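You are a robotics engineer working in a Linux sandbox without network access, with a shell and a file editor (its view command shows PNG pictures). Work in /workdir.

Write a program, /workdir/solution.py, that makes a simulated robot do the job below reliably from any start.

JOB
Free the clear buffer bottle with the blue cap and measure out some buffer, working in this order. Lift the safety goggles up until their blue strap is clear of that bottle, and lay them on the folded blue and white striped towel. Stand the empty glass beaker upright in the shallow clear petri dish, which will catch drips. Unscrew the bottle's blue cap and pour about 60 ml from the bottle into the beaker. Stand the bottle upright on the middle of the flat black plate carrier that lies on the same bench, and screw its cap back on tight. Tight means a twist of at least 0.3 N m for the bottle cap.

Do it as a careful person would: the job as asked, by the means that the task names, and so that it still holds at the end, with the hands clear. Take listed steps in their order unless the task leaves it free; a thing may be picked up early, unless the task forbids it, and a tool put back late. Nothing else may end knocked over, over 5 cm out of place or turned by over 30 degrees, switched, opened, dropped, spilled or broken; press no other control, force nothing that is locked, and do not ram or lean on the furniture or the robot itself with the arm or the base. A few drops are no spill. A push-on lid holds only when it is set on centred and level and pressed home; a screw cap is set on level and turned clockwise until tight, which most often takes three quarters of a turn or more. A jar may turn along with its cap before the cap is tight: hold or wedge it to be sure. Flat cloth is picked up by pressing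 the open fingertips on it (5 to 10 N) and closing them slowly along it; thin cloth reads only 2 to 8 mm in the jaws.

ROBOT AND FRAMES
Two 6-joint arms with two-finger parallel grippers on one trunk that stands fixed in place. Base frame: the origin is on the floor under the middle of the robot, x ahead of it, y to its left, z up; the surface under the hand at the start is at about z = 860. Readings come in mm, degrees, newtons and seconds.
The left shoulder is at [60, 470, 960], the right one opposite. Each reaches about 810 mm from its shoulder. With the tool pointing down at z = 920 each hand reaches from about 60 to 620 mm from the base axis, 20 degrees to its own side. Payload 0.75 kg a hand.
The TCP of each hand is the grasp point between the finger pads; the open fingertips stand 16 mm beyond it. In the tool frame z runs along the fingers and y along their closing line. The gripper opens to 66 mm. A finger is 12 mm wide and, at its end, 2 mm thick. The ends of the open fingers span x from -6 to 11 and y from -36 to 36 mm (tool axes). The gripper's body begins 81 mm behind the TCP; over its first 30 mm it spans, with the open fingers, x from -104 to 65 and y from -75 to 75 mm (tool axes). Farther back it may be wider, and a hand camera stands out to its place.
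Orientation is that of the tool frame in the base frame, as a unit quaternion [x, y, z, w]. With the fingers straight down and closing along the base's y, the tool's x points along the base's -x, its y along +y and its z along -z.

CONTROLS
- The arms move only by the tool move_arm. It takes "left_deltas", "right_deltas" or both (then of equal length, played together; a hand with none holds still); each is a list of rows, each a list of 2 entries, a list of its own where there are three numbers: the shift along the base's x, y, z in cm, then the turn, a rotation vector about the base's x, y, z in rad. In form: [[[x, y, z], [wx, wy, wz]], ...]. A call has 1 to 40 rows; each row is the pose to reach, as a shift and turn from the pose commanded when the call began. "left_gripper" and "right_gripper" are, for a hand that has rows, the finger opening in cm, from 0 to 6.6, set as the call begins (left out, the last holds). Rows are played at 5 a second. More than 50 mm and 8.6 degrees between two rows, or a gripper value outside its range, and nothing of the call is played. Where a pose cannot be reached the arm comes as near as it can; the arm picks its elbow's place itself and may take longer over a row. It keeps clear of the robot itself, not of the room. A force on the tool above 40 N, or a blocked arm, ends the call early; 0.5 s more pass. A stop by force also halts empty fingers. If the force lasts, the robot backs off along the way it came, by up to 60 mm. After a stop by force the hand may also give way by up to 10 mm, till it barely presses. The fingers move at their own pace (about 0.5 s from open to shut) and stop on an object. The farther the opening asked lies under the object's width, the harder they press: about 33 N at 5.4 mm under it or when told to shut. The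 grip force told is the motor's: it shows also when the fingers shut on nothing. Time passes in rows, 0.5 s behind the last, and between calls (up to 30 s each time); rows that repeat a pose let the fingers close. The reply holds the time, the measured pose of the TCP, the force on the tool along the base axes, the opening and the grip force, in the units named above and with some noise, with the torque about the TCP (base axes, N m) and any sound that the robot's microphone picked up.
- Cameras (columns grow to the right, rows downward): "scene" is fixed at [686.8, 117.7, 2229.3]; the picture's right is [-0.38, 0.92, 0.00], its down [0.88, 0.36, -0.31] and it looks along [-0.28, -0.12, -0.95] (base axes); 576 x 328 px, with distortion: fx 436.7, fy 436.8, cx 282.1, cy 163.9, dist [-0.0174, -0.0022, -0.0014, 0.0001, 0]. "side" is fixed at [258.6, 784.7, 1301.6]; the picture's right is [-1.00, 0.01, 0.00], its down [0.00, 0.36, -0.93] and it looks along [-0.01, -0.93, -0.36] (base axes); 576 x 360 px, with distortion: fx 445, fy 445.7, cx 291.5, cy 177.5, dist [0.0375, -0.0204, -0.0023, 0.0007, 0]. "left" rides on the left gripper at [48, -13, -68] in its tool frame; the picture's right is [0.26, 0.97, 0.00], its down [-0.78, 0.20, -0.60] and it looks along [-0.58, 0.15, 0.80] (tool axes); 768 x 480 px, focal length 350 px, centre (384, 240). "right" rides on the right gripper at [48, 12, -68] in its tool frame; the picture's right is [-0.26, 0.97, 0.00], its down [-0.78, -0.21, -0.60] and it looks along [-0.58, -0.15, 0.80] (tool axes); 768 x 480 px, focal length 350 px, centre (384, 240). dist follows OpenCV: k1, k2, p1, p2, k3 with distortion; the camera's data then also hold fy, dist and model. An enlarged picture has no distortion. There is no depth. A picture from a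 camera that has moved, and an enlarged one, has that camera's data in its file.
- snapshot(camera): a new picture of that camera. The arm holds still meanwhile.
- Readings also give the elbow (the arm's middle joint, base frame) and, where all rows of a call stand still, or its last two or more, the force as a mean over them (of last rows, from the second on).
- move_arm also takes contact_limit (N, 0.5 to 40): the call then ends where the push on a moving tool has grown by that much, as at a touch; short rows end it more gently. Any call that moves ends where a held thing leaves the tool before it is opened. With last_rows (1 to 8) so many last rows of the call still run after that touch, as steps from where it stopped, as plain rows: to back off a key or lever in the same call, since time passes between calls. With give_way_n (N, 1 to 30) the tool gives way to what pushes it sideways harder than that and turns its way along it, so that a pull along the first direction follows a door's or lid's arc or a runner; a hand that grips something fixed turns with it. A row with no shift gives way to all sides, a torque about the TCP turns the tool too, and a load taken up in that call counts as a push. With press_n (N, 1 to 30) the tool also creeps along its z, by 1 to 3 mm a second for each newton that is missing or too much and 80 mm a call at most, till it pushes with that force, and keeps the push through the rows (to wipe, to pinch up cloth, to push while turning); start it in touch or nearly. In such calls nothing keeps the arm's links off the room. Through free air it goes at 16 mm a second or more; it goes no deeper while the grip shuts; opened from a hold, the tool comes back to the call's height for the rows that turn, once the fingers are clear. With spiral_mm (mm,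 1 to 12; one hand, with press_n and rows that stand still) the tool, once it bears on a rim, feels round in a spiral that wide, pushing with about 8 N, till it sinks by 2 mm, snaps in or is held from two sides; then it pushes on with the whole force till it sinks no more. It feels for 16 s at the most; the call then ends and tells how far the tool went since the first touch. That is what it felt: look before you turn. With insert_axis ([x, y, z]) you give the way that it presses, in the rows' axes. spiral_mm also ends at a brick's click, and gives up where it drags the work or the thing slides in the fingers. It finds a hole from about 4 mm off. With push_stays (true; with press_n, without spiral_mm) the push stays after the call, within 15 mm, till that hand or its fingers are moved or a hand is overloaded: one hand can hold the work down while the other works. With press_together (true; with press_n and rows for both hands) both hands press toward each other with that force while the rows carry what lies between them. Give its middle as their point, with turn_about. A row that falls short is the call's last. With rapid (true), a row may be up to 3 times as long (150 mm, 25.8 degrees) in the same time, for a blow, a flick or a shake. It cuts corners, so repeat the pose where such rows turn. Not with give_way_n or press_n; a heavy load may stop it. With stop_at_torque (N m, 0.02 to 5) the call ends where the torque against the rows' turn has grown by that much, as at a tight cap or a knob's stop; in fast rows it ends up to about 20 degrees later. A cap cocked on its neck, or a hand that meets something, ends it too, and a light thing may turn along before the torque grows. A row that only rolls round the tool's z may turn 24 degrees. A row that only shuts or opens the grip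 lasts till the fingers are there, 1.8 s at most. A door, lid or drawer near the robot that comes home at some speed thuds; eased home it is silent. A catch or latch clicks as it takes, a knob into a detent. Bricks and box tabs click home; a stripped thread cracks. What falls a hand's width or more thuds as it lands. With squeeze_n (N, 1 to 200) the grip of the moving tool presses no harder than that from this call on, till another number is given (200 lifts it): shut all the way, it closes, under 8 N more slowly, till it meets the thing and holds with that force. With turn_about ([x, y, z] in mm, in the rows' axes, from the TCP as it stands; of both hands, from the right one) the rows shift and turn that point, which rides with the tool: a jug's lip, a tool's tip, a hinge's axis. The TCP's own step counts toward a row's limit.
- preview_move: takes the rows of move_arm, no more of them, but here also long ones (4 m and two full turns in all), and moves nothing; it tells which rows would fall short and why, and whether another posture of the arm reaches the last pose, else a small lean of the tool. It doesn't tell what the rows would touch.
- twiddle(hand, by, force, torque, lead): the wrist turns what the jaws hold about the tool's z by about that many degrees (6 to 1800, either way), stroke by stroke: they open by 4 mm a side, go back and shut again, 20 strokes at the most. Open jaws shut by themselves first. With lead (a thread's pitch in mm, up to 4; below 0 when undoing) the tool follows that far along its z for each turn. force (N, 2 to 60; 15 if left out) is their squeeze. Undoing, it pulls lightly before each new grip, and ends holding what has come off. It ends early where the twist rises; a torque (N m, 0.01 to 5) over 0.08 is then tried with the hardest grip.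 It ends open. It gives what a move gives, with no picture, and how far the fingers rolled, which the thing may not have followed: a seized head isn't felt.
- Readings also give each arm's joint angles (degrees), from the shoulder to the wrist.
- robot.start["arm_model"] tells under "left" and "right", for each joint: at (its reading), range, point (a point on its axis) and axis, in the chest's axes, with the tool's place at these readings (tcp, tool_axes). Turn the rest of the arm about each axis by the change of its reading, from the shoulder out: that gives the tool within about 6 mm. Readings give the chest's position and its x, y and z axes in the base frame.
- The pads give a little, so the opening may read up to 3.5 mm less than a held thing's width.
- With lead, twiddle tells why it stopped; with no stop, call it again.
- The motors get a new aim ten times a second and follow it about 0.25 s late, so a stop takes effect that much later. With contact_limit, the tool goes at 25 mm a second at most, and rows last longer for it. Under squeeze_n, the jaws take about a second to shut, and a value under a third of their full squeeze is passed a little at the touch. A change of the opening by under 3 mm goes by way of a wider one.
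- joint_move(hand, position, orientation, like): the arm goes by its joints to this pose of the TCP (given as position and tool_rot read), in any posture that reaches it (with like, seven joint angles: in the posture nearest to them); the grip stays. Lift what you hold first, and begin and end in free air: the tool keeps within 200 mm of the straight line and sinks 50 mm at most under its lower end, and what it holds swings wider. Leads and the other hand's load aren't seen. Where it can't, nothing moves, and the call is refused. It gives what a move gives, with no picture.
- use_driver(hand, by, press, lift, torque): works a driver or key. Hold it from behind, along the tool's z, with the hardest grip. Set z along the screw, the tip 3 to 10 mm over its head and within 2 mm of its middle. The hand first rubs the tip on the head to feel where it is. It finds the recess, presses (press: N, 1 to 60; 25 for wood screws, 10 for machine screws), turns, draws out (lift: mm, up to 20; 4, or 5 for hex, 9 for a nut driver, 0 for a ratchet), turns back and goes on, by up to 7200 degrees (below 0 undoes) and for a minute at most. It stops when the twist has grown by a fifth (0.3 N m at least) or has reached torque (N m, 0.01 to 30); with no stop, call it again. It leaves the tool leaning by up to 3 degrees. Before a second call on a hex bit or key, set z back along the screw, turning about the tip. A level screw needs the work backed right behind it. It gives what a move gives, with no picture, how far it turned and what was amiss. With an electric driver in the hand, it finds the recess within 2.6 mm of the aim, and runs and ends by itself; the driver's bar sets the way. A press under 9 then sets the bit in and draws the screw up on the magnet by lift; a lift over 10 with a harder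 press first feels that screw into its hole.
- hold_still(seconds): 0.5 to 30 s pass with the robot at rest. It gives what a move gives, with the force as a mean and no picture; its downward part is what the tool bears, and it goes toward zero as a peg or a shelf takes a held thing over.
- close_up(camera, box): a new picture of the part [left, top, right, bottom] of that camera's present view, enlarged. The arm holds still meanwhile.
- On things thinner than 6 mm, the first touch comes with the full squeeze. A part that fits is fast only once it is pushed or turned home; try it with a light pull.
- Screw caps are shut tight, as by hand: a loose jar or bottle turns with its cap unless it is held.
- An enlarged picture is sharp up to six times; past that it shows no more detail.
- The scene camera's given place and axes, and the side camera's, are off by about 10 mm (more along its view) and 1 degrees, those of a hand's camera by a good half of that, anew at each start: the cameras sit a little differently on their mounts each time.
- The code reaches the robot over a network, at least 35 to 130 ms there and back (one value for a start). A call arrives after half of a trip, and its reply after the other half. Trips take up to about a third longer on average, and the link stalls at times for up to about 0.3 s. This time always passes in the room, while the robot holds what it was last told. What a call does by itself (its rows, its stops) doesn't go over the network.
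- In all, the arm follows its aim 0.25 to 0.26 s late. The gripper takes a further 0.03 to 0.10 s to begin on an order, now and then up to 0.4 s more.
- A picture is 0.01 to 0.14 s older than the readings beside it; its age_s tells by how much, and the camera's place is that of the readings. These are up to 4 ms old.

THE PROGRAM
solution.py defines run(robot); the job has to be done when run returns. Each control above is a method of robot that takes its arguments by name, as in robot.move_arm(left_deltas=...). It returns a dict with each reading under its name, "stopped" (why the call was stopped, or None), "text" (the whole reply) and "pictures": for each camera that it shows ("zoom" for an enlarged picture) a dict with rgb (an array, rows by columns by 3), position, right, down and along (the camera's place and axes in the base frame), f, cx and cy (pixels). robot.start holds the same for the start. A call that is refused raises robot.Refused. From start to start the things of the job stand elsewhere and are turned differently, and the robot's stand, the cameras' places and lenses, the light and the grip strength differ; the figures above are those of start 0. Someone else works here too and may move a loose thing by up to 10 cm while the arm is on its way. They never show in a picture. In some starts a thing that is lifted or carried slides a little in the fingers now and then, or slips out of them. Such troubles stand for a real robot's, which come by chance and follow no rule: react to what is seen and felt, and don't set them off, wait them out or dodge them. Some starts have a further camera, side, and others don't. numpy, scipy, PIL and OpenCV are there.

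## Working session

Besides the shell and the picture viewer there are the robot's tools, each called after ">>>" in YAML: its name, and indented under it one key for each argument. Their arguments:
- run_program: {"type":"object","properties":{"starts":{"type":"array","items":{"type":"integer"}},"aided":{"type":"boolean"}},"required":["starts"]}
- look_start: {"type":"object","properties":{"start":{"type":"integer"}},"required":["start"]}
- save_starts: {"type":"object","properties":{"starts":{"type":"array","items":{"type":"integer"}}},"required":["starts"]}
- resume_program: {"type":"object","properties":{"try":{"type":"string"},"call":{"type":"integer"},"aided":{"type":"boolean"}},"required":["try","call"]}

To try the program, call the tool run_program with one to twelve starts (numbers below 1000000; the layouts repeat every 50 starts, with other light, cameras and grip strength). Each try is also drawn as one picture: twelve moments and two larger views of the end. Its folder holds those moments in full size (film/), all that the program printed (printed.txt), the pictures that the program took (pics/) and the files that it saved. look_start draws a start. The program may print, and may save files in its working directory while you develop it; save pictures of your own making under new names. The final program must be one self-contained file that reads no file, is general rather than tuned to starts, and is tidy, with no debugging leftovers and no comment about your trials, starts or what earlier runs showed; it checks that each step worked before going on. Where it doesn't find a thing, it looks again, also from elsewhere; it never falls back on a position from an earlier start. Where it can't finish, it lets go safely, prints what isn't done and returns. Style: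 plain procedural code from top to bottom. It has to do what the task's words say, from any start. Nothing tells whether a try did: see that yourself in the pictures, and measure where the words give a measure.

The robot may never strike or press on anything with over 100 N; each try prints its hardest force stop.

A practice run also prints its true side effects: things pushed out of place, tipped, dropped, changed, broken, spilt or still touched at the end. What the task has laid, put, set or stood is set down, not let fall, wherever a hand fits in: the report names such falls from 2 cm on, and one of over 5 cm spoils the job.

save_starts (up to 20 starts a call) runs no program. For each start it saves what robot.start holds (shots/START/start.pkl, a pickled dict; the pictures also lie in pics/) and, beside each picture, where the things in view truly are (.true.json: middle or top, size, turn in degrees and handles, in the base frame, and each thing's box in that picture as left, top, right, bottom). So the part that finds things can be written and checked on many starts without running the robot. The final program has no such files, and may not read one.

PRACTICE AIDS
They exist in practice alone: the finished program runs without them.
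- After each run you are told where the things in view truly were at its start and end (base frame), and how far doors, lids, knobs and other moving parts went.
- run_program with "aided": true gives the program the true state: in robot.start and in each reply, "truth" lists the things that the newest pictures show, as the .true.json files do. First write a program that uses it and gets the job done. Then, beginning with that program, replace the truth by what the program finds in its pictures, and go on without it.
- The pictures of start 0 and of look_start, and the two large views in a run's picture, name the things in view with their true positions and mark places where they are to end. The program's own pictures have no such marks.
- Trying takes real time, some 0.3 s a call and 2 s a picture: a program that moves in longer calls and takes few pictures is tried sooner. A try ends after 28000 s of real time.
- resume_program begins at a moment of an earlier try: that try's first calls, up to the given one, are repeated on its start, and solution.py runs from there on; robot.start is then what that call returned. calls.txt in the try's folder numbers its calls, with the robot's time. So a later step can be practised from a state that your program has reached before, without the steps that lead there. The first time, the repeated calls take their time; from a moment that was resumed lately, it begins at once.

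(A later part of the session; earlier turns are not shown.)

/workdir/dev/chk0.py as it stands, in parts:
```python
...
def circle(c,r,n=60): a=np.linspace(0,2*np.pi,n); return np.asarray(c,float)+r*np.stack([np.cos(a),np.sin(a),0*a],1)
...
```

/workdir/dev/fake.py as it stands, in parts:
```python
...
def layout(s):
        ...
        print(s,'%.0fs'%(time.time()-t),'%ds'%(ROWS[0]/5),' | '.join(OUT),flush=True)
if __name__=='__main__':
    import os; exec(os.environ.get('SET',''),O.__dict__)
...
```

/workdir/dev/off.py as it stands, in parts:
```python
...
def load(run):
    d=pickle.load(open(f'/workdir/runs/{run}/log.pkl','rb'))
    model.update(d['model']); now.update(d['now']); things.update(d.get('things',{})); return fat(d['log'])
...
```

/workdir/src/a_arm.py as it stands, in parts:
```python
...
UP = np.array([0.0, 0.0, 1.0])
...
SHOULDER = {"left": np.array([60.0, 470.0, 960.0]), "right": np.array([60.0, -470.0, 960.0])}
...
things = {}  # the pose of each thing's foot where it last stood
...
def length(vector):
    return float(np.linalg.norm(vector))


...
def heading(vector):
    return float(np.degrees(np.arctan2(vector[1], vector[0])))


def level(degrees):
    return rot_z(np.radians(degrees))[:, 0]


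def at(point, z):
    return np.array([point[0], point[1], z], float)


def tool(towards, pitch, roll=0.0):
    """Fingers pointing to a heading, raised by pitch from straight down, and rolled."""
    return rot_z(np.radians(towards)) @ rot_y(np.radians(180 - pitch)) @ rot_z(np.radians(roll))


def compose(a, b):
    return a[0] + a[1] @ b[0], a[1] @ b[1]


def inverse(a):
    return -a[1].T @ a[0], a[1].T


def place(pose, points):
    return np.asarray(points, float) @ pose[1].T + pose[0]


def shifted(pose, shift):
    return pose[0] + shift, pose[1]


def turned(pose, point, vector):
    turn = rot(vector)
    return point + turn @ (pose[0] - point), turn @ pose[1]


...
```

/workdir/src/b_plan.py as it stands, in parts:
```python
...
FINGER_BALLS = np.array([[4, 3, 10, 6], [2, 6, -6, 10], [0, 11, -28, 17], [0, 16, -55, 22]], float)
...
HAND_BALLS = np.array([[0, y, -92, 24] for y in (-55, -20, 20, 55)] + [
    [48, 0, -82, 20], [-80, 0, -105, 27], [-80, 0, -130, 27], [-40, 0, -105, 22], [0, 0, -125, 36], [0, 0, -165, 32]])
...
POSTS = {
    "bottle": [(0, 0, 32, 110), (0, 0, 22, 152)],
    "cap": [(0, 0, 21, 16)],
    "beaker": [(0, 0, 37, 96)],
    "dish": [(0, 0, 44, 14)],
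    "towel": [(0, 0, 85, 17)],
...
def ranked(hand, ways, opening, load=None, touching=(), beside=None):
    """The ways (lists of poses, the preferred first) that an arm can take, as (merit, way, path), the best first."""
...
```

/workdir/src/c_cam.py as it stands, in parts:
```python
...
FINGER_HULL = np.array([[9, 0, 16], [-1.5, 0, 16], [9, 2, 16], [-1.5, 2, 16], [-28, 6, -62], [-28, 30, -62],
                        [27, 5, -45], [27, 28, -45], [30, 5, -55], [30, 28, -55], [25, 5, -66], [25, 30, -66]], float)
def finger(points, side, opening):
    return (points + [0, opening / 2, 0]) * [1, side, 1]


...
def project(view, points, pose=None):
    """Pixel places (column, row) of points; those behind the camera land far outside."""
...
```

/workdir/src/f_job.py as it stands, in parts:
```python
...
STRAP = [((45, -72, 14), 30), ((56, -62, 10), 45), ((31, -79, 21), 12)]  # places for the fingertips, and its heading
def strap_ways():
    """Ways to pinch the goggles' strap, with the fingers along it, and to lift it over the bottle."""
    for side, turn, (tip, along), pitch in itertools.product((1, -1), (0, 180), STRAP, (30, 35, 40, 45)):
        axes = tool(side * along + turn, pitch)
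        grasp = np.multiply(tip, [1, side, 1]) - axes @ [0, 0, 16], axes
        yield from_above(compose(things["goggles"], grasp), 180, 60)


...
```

View /tmp/m.png

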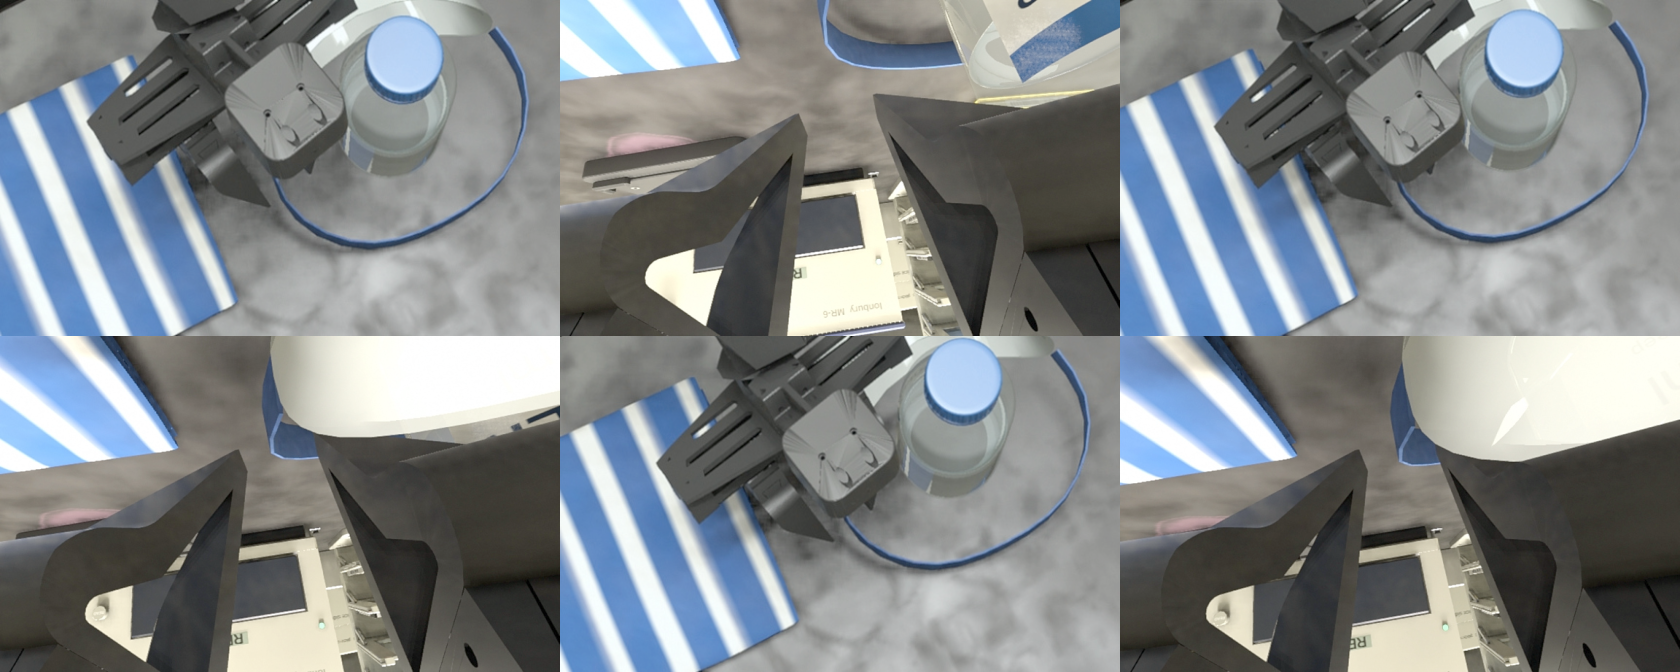

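```bash
cd /workdir && cat > dev/x.py <<'E'
from dev.fake import *
from scipy.spatial import ConvexHull
# strap top edge and lens frame, right half (y<0)
S=np.array([[78,0,19],[77,18,19.5],[73,36,21],[68,49,24],[65,55,26],[50,70,32],[41,75,36],[31,79,39],[10,80,44],[-6,78,50],[-20,70,58]],float)
Lns=np.array([[-22,55,74],[-30,40,74],[-35,26,74],[-39,0,74]],float); Lo=np.array([[-22,55,74],[-30,66,70],[-45,66,72],[-60,57,74],[-68,45,74],[-80,0,74]],float)
def dens(P): return np.vstack([np.linspace(a,b,10) for a,b in zip(P,P[1:])])
strap=np.vstack([dens(S)-[0,0,d] for d in(0,6,12,18)]); strap=np.vstack([strap,strap*[1,-1,1]])
lens=np.vstack([dens(P)-[0,0,d] for P in(Lns,Lo) for d in(0,15,30)]); lens=np.vstack([lens,lens*[1,-1,1]])
def margin(grasp,opening,P):
    out=[]
    for side in(-1,1):
        H=ConvexHull(finger(FINGER_HULL,side,opening)).equations
        out.append(min((place(inverse(shifted(grasp,h*UP)),P)@H[:,:3].T+H[:,3]).max(1).min() for h in(0,5,10,20,30)))
    return min(out)
def grasp(tip,along,turn,pitch):
    axes=tool(along+turn,pitch); return np.array(tip,float)-axes@[0,0,16],axes
if __name__=='__main__':
  for (tip,along),turn in itertools.product(STRAP,(0,180)):
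    print(tip,along,turn,[(round(margin(grasp(tip,along,turn,p),28,strap)),round(margin(grasp(tip,along,turn,p),28,lens))) for p in(20,30,35,40,45)])
  import collections; C=collections.Counter()
  kinds=list(itertools.product((1,-1),(0,180),range(3),(30,35,40,45)))
  for s in range(40):
    layout(s); W=list(strap_ways()); R=ranked('right',W,28,None,['goggles']); k=kinds[[w is R[0][1] for w in W].index(True)]; C[k]+=1
    print(s,int(heading(things['goggles'][1][:,0])),k,round(R[0][0],2),end=' | ')
  print(C)
E
python3 -m dev.x
```

```text
(45, -72, 14) 30 0 [(4, 4), (-2, 0), (-8, -1), (-11, -1), (-11, -1)]
(45, -72, 14) 30 180 [(9, 47), (7, 47), (6, 46), (4, 45), (3, 45)]
(56, -62, 10) 45 0 [(4, 16), (-2, 14), (-7, 14), (-12, 13), (-11, 13)]
(56, -62, 10) 45 180 [(10, 45), (8, 51), (7, 51), (5, 52), (3, 53)]
(31, -79, 21) 12 0 [(5, -2), (-2, -11), (-2, -12), (-2, -12), (-2, -11)]
(31, -79, 21) 12 180 [(7, 45), (6, 43), (5, 42), (4, 40), (2, 38)]
0 0 (1, 0, 0, 30) 0.34 | 1 0 (1, 0, 2, 35) 0.3 | 2 0 (1, 0, 0, 30) 0.34 | 3 0 (1, 0, 2, 40) 0.14 | 4 0 (1, 0, 2, 40) 0.16 | 5 0 (1, 0, 0, 30) 0.34 | 6 0 (1, 0, 0, 30) 0.34 | 7 0 (1, 0, 0, 30) 0.34 | 8 0 (1, 0, 0, 30) 0.34 | 9 0 (1, 0, 0, 30) 0.34 | 10 0 (1, 0, 0, 30) 0.34 | 11 0 (1, 0, 0, 30) 0.34 | 12 0 (1, 0, 0, 30) 0.34 | 13 0 (1, 0, 0, 30) 0.34 | 14 0 (1, 0, 0, 30) 0.34 | 15 0 (1, 0, 0, 30) 0.34 | 16 0 (1, 0, 0, 30) 0.34 | 17 0 (1, 0, 0, 30) 0.34 | 18 0 (1, 0, 0, 30) 0.34 | 19 0 (1, 0, 0, 30) 0.34 | 20 0 (1, 0, 0, 30) 0.34 | 21 0 (1, 0, 0, 30) 0.34 | 22 0 (1, 0, 0, 30) 0.34 | 23 0 (1, 0, 0, 30) 0.34 | 24 0 (1, 0, 0, 30) 0.34 | 25 0 (1, 0, 0, 30) 0.34 | 26 0 (1, 0, 0, 30) 0.34 | 27 0 (1, 0, 2, 35) 0.3 | 28 0 (1, 0, 0, 30) 0.34 | 29 0 (1, 0, 2, 35) 0.3 | 30 0 (1, 0, 0, 30) 0.34 | 31 0 (1, 0, 0, 30) 0.34 | 32 0 (1, 0, 0, 30)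 0.34 | 33 0 (1, 0, 0, 30) 0.34 | 34 0 (1, 0, 0, 30) 0.34 | 35 0 (1, 0, 0, 30) 0.34 | 36 0 (1, 0, 2, 40) 0.14 | 37 0 (1, 0, 0, 30) 0.34 | 38 0 (1, 0, 2, 35) 0.3 | 39 0 (1, 0, 0, 30) 0.34 | Counter({(1, 0, 0, 30): 33, (1, 0, 2, 35): 4, (1, 0, 2, 40): 3})
```

```bash
cd /workdir && cat > dev/x2.py <<'E'
from dev.x import *
layout(0); G=things['goggles']; print(place(inverse(G),things['bottle'][0]))
b=place(inverse(G),things['bottle'][0])
HULL={o:[ConvexHull(finger(FINGER_HULL,s,o)).equations for s in(-1,1)] for o in range(24,60,2)}
def marg(g,o,P): 
    Q=np.vstack([place(inverse(shifted(g,h*UP)),P) for h in(0,8,20)]); return min((Q@H[:,:3].T+H[:,3]).max(1).min() for H in HULL[o])
def body(g,o):
    B=np.vstack([np.c_[finger(FINGER_BALLS[:,:3],s,o),FINGER_BALLS[:,3]] for s in(-1,1)]+[HAND_BALLS]); P=place(g,B[:,:3]); r=B[:,3]
    bot=min((np.maximum(np.hypot(*(P[:,:2]-b[:2]).T)-R,P[:,2]-h)-r).min() for _,_,R,h in POSTS['bottle'])
    gog=min((np.maximum(np.hypot(*(P[8:,:2]-[x,y]).T)-R,P[8:,2]-h)-r[8:]).min() for x,y,R,h in POSTS['goggles'])
    return bot,gog,(P[8:,2]-r[8:]).min()-17
D=dens(S)*[1,-1,1]
for k in(12,22,32,36,42,46,52,62):
  p=D[k]; t=heading(D[max(k-6,0)]-D[k+6]); 
  for pitch in(25,30,35,40,45):
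    best=[]
    for dh,o,sh in itertools.product((-6,0),range(28,52,4),(0,4,8)):
        if o/2-sh<9: continue
        g=grasp(p-[0,0,16]+sh*level(t+dh+90),t+dh,0,pitch); m=(marg(g,o,strap[::2]),marg(g,o,lens[::2]))+body(g,o)
        best.append((min(m)-.2*sh-.1*abs(dh),dh,o,sh,np.round(m)))
    r=max(best,key=lambda r:r[0]); print(p.round(),round(t),pitch,round(r[0],1),*r[1:])
E
python3 -m dev.x2
```

```text
[10.  0.  0.]
[ 76. -22.  20.] 80 25 1.5 0 28 0 [ 7. 46.  2. 17. 35.]
[ 76. -22.  20.] 80 30 4.3 0 28 0 [ 4. 46.  5. 15. 28.]
[ 76. -22.  20.] 80 35 2.6 -6 28 0 [ 3. 40.  4. 10. 20.]
[ 76. -22.  20.] 80 40 -1.5 -6 44 0 [-1. 32. -1.  5. 11.]
[ 76. -22.  20.] 80 45 -4.6 -6 48 0 [-4. 30. -0. -0.  2.]
[ 72. -39.  22.] 72 25 4.9 0 40 0 [ 5. 34.  5. 12. 37.]
[ 72. -39.  22.] 72 30 3.0 -6 36 0 [ 4. 30.  5.  7. 30.]
[ 72. -39.  22.] 72 35 -1.2 -6 44 0 [-1. 26.  4.  8. 21.]
[ 72. -39.  22.] 72 40 -6.6 -6 48 0 [-6. 24.  5.  6. 13.]
[ 72. -39.  22.] 72 45 -9.5 -6 48 4 [-8. 20.  4.  0.  4.]
[ 67. -50.  24.] 66 25 3.9 -6 40 0 [ 5. 25.  5.  6. 40.]
[ 67. -50.  24.] 66 30 1.1 -6 48 0 [ 2. 21.  5.  3. 32.]
[ 67. -50.  24.] 66 35 -3.7 -6 44 0 [-3. 23.  9.  4. 24.]
[ 67. -50.  24.] 66 40 -8.3 0 28 0 [-8. 36. 21.  9. 16.]
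[ 67. -50.  24.] 66 45 -8.7 0 28 0 [-9. 36. 23.  3.  7.]
[ 66. -53.  25.] 56 25 4.4 0 40 0 [ 5. 22.  4.  7. 41.]
[ 66. -53.  25.] 56 30 2.3 -6 32 0 [ 3. 19.  6.  3. 33.]
[ 66. -53.  25.] 56 35 -2.7 0 40 0 [-3. 21. 10.  0. 25.]
[ 66. -53.  25.] 56 40 -7.1 -6 28 0 [-6. 20. 12. -7. 17.]
[ 66. -53.  25.] 56 45 -8.3 -6 48 0 [-8. 10.  6. -5.  8.]
[ 62. -58.  27.] 47 25 1.6 0 28 0 [ 4. 19.  2.  9. 43.]
[ 62. -58.  27.] 47 30 2.5 0 40 0 [ 2. 12.  6.  5. 35.]
[ 62. -58.  27.] 47 35 -0.8 -6 32 0 [-0.  8.  7. -0. 27.]
[ 62. -58.  27.] 47 40 -6.5 -6 28 0 [-6. 10. 11. -6. 19.]
[ 62. -58.  27.] 47 45 -9.6 0 44 0 [-10.   9.  10.  -7.  10.]
[ 55. -65.  30.] 43 25 4.1 0 44 0 [ 5.  8.  4. 12. 46.]
[ 55. -65.  30.] 43 30 1.9 -6 40 0 [ 3.  3.  4.  8. 38.]
[ 55. -65.  30.] 43 35 -3.9 -6 28 0 [-3.  7. 12.  2. 30.]
[ 55. -65.  30.] 43 40 -8.8 -6 44 8 [-5. -7.  1. -3. 21.]
[ 55. -65.  30.] 43 45 -10.5 0 36 0 [-10.   9.  16.  -9.  12.]
[ 48. -71.  33.] 36 25 2.5 0 36 0 [ 3.  4.  6. 15. 48.]
[ 48. -71.  33.] 36 30 -0.2 -6 28 0 [ 0.  1.  6. 10. 41.]
[ 48. -71.  33.] 36 35 -4.9 -6 28 0 [-4. -0. 13.  5. 33.]
[ 48. -71.  33.] 36 40 -7.8 -6 44 0 [-7. -6.  8. -0. 24.]
[ 48. -71.  33.] 36 45 -8.3 -6 44 0 [-7. -8.  9. -7. 15.]
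[ 39. -76.  37.] 24 25 -2.2 0 28 0 [ 3. -2.  0. 18. 52.]
[ 39. -76.  37.] 24 30 -4.1 0 28 0 [-1. -4.  8. 14. 45.]
[ 39. -76.  37.] 24 35 -6.6 0 28 0 [-6. -7. 14.  9. 36.]
[ 39. -76.  37.] 24 40 -8.1 0 32 0 [-8. -8. 14.  3. 28.]
[ 39. -76.  37.] 24 45 -8.3 0 32 0 [-8. -8. 16. -3. 19.]
```

```bash
cd /workdir && sed -i '/^for k in(12/,$d' dev/x2.py && cat > dev/x3.py <<'E'
from dev.x2 import *
for k in(22,36,42,46,52,62):
  p=D[k]; t=heading(D[max(k-6,0)]-D[k+6]); 
  for lean in(0,8,14):
    best=[]
    for pitch,dh,o,sh in itertools.product((5,10,15,20,25,30),(-4,0),range(24,44,4),(0,3)):
        g=turned(grasp(p-[0,0,17]+sh*level(t+dh+90),t+dh,0,pitch),p-[0,0,9],np.radians(lean)*level(t+dh)); m=(marg(g,o,strap[::2]),marg(g,o,lens[::2]))+body(g,o)
        best.append((min(m[0]*1.5,*m[1:])-.2*sh-.1*abs(dh),pitch,dh,o,sh,np.round(m),g))
    r=max(best,key=lambda r:r[0]); w=[length(place(compose(G,r[-1]),[0,0,-200])+at(dd,0)-SHOULDER['right']) for dd in([0,0],[0,50],[50,50],[100,0])]
    print(p.round(),round(t),'lean',lean,round(r[0],1),*r[1:-1],np.round(w))
E
python3 -m dev.x3
```

```text
[10.  0.  0.]
[ 72. -39.  22.] 72 lean 0 5.4 25 0 36 0 [ 4. 36.  6. 12. 36.] [536. 574. 605. 606.]
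[ 72. -39.  22.] 72 lean 8 7.6 25 -4 36 0 [ 5. 40.  8. 22. 36.] [542. 579. 612. 614.]
[ 72. -39.  22.] 72 lean 14 9.8 20 0 40 0 [ 7. 47. 10. 28. 41.] [571. 607. 641. 645.]
[ 66. -53.  25.] 56 lean 0 5.3 25 0 36 0 [ 4. 24.  6.  6. 40.] [516. 555. 585. 583.]
[ 66. -53.  25.] 56 lean 8 7.6 25 0 40 0 [ 5. 29. 10. 13. 39.] [519. 556. 588. 589.]
[ 66. -53.  25.] 56 lean 14 9.9 20 0 40 0 [ 7. 35. 11. 25. 45.] [539. 576. 609. 612.]
[ 62. -58.  27.] 47 lean 0 3.3 30 -4 36 0 [ 3. 10.  4.  4. 34.] [493. 533. 562. 557.]
[ 62. -58.  27.] 47 lean 8 7.8 25 0 40 0 [ 6. 21.  8. 15. 41.] [508. 546. 577. 577.]
[ 62. -58.  27.] 47 lean 14 9.5 25 -4 40 0 [ 7. 22. 10. 19. 40.] [504. 541. 573. 574.]
[ 55. -65.  30.] 43 lean 0 5.2 25 0 40 0 [ 3.  9.  6. 11. 45.] [502. 542. 571. 566.]
[ 55. -65.  30.] 43 lean 8 6.9 25 -4 40 0 [ 5. 13.  8. 18. 44.] [497. 536. 566. 564.]
[ 55. -65.  30.] 43 lean 14 9.6 20 0 36 3 [ 7. 21. 10. 26. 50.] [514. 551. 583. 584.]
[ 48. -71.  33.] 36 lean 0 2.8 25 0 36 0 [ 2.  4.  6. 14. 47.] [497. 537. 565. 559.]
[ 48. -71.  33.] 36 lean 8 5.8 25 -4 40 0 [ 5.  6.  8. 21. 47.] [489. 529. 557. 554.]
[ 48. -71.  33.] 36 lean 14 9.1 20 0 40 3 [ 6. 13. 11. 27. 53.] [502. 539. 570. 570.]
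[ 39. -76.  37.] 24 lean 0 -1.4 25 0 24 0 [ 2. -1.  0. 18. 51.] [497. 539. 565. 556.]
[ 39. -76.  37.] 24 lean 8 2.8 25 0 28 0 [ 2.  3.  7. 19. 51.] [483. 524. 551. 545.]
[ 39. -76.  37.] 24 lean 14 7.2 20 0 36 0 [ 5.  7.  9. 25. 56.] [488. 527. 557. 555.]
```

```bash
cd /workdir && cat > dev/x3.py <<'E'
from dev.x2 import *
for k in(42,48):
  p=D[k]; t=heading(D[max(k-6,0)]-D[k+6]); 
  for lean,pitch in itertools.product((12,18),(20,25,30,35)):
    out=[]
    for o,sh in((40,0),(40,4),(46,5)):
        dh=-3
        g=turned(grasp(p-[0,0,17]+sh*level(t+dh+90),t+dh,0,pitch),p-[0,0,9],np.radians(lean)*level(t+dh)); out.append(np.round((marg(g,o,strap[::2]),marg(g,o,lens[::2]))+body(g,o)[:2]))
    w=[length(place(compose(G,g),[0,0,-200])+[*dd,180]-SHOULDER['right']) for dd in([0,0],[0,50],[50,50],[100,0])]
    print(p.round(),round(t),'lean',lean,'pitch',pitch,*out,np.round(w))
E
python3 -m dev.x3; python3 - <<'E'
from dev.off import *
import glob
for r in sorted(glob.glob('runs/022_start*')):
    print(r, [l.strip()[:120] for l in open(r+'/debug.txt') if 'take goggles' in l or 'SLID gog' in l or ' over ' in l][:2])
E
```

```text
[10.  0.  0.]
[ 62. -58.  27.] 47 lean 12 pitch 20 [10. 23.  3. 21.] [11. 19.  0. 21.] [12. 16. -0. 22.] [589. 623. 651. 651.]
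[ 62. -58.  27.] 47 lean 12 pitch 25 [ 7. 21.  9. 18.] [ 8. 18.  6. 19.] [10. 14.  2. 19.] [570. 604. 632. 633.]
[ 62. -58.  27.] 47 lean 12 pitch 30 [ 3. 20. 10. 13.] [ 5. 16.  7. 14.] [ 7. 12.  3. 14.] [552. 586. 614. 614.]
[ 62. -58.  27.] 47 lean 12 pitch 35 [ 0. 18. 11.  8.] [ 2. 15.  8.  9.] [ 3. 11.  5. 10.] [533. 568. 595. 595.]
[ 62. -58.  27.] 47 lean 18 pitch 20 [ 8. 26. 12. 25.] [10. 23.  9. 23.] [11. 20.  5. 22.] [585. 618. 648. 650.]
[ 62. -58.  27.] 47 lean 18 pitch 25 [ 7. 24. 13. 21.] [ 9. 21. 10. 22.] [10. 18.  6. 22.] [567. 600. 629. 632.]
[ 62. -58.  27.] 47 lean 18 pitch 30 [ 4. 23. 14. 17.] [ 5. 19. 11. 18.] [ 7. 16.  7. 18.] [548. 582. 611. 613.]
[ 62. -58.  27.] 47 lean 18 pitch 35 [ 1. 21. 15. 15.] [ 2. 18. 11. 13.] [ 5. 14.  8. 13.] [530. 563. 592. 594.]
[ 52. -68.  31.] 42 lean 12 pitch 20 [ 6. 17.  9. 25.] [ 8. 13.  6. 24.] [10. 10.  5. 24.] [576. 610. 638. 638.]
[ 52. -68.  31.] 42 lean 12 pitch 25 [ 3. 15. 14. 22.] [ 6. 11. 10. 23.] [ 7.  8.  7. 23.] [558. 593. 620. 619.]
[ 52. -68.  31.] 42 lean 12 pitch 30 [ 1. 13. 15. 17.] [ 3. 10. 12. 18.] [ 4.  6.  8. 18.] [540. 575. 602. 600.]
[ 52. -68.  31.] 42 lean 12 pitch 35 [-2. 12. 16. 12.] [-1.  8. 13. 13.] [-0.  4. 10. 14.] [522. 557. 584. 582.]
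[ 52. -68.  31.] 42 lean 18 pitch 20 [ 5. 20. 16. 28.] [ 8. 18. 13. 29.] [10. 14.  9. 28.] [571. 604. 633. 635.]
[ 52. -68.  31.] 42 lean 18 pitch 25 [ 4. 19. 17. 25.] [ 6. 15. 14. 26.] [ 7. 12. 10. 26.] [553. 586. 615. 616.]
[ 52. -68.  31.] 42 lean 18 pitch 30 [ 2. 17. 18. 21.] [ 3. 13. 15. 22.] [ 5. 10. 12. 22.] [535. 569. 597. 598.]
[ 52. -68.  31.] 42 lean 18 pitch 35 [-1. 15. 19. 16.] [ 0. 11. 16. 17.] [ 1.  8. 13. 17.] [517. 551. 579. 579.]
runs/022_start0 []
runs/022_start12 []
runs/022_start22 []
runs/022_start28 []
runs/022_start3 []
runs/022_start35 []
runs/022_start38 []
runs/022_start7 []
```

```bash
cd /workdir && python3 -m dev.v9 035_start5 whole,pour "[0,1,5,6,7,8,9,10]"
```

```text
(no output)
```

View /tmp/m.png

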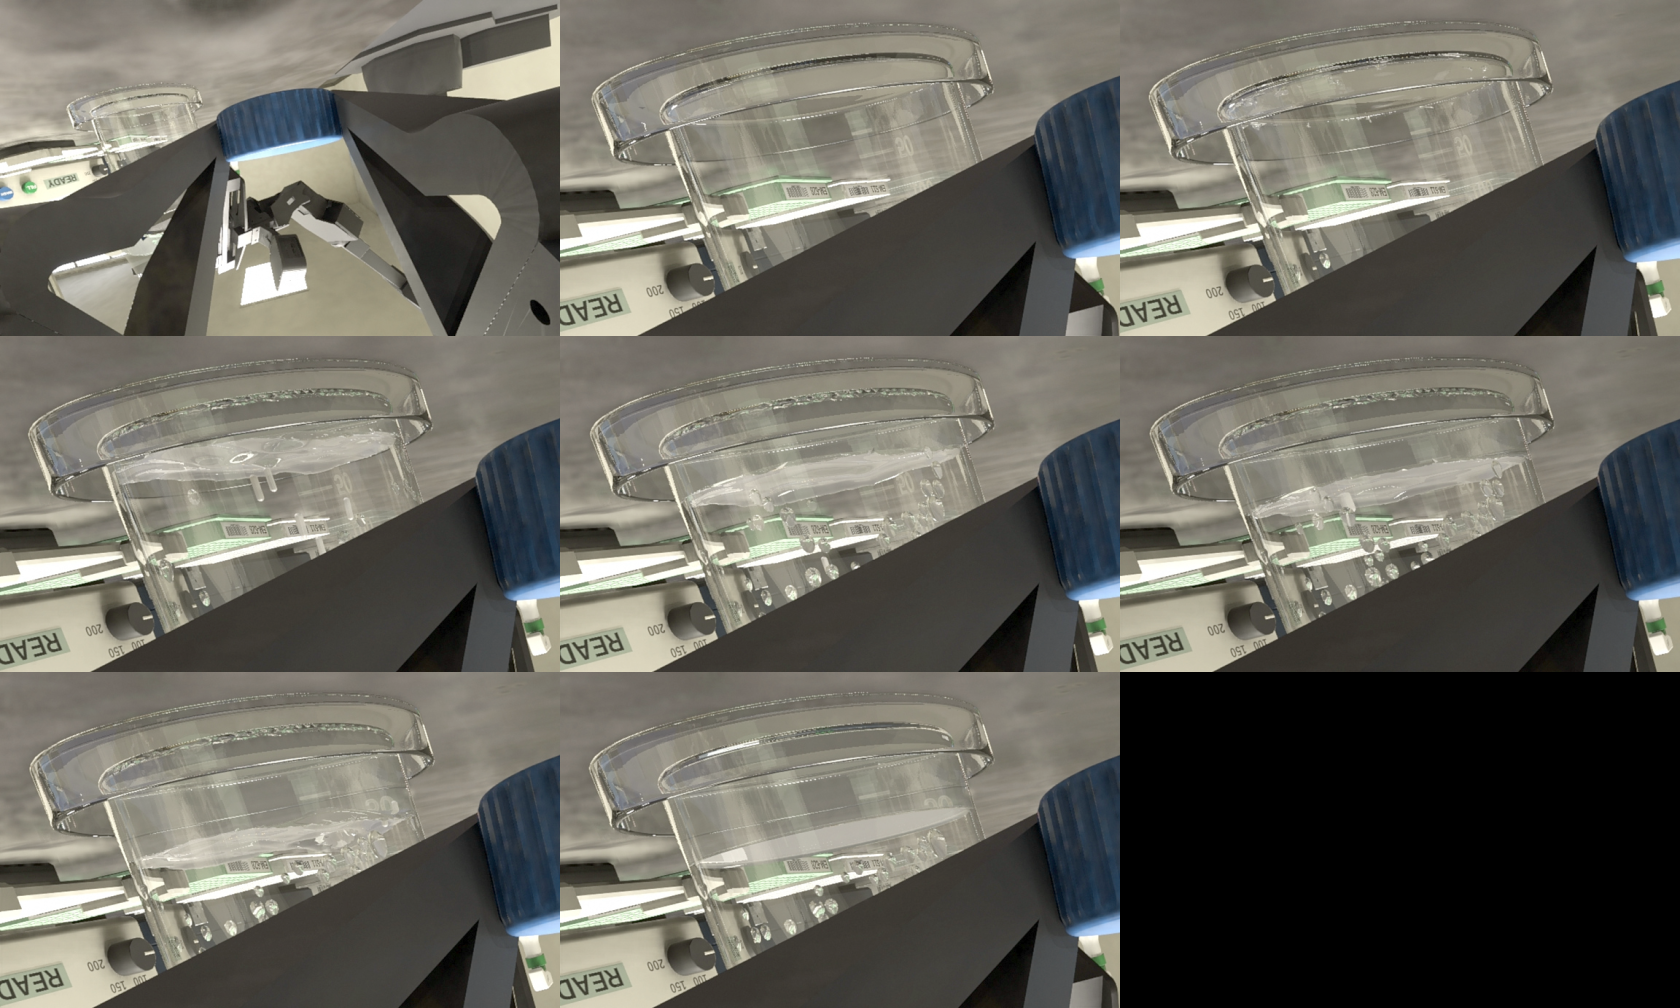

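```bash
cd /workdir && python3 - <<'E'
from dev.off import *
L=load('035_start5')
a,b,w,h,t=[v for t,v in L if t=='beaker'][0]
ims=[]
for v in(a,b):
    im=cv2.resize(bgr(v),None,fx=1,fy=1)
    for z,r in((0,27.2),(93.5,34.6)): 
        for k in range(0,360,12): cv2.circle(im,tuple(np.round(project(v,place(w,at(r*level(k),z)))).astype(int)),1,(0,255,0),-1)
    ims.append(cv2.resize(im,(800,500)))
cv2.imwrite('/tmp/m.png',np.hstack(ims))
E
```

```text
(no output)
```

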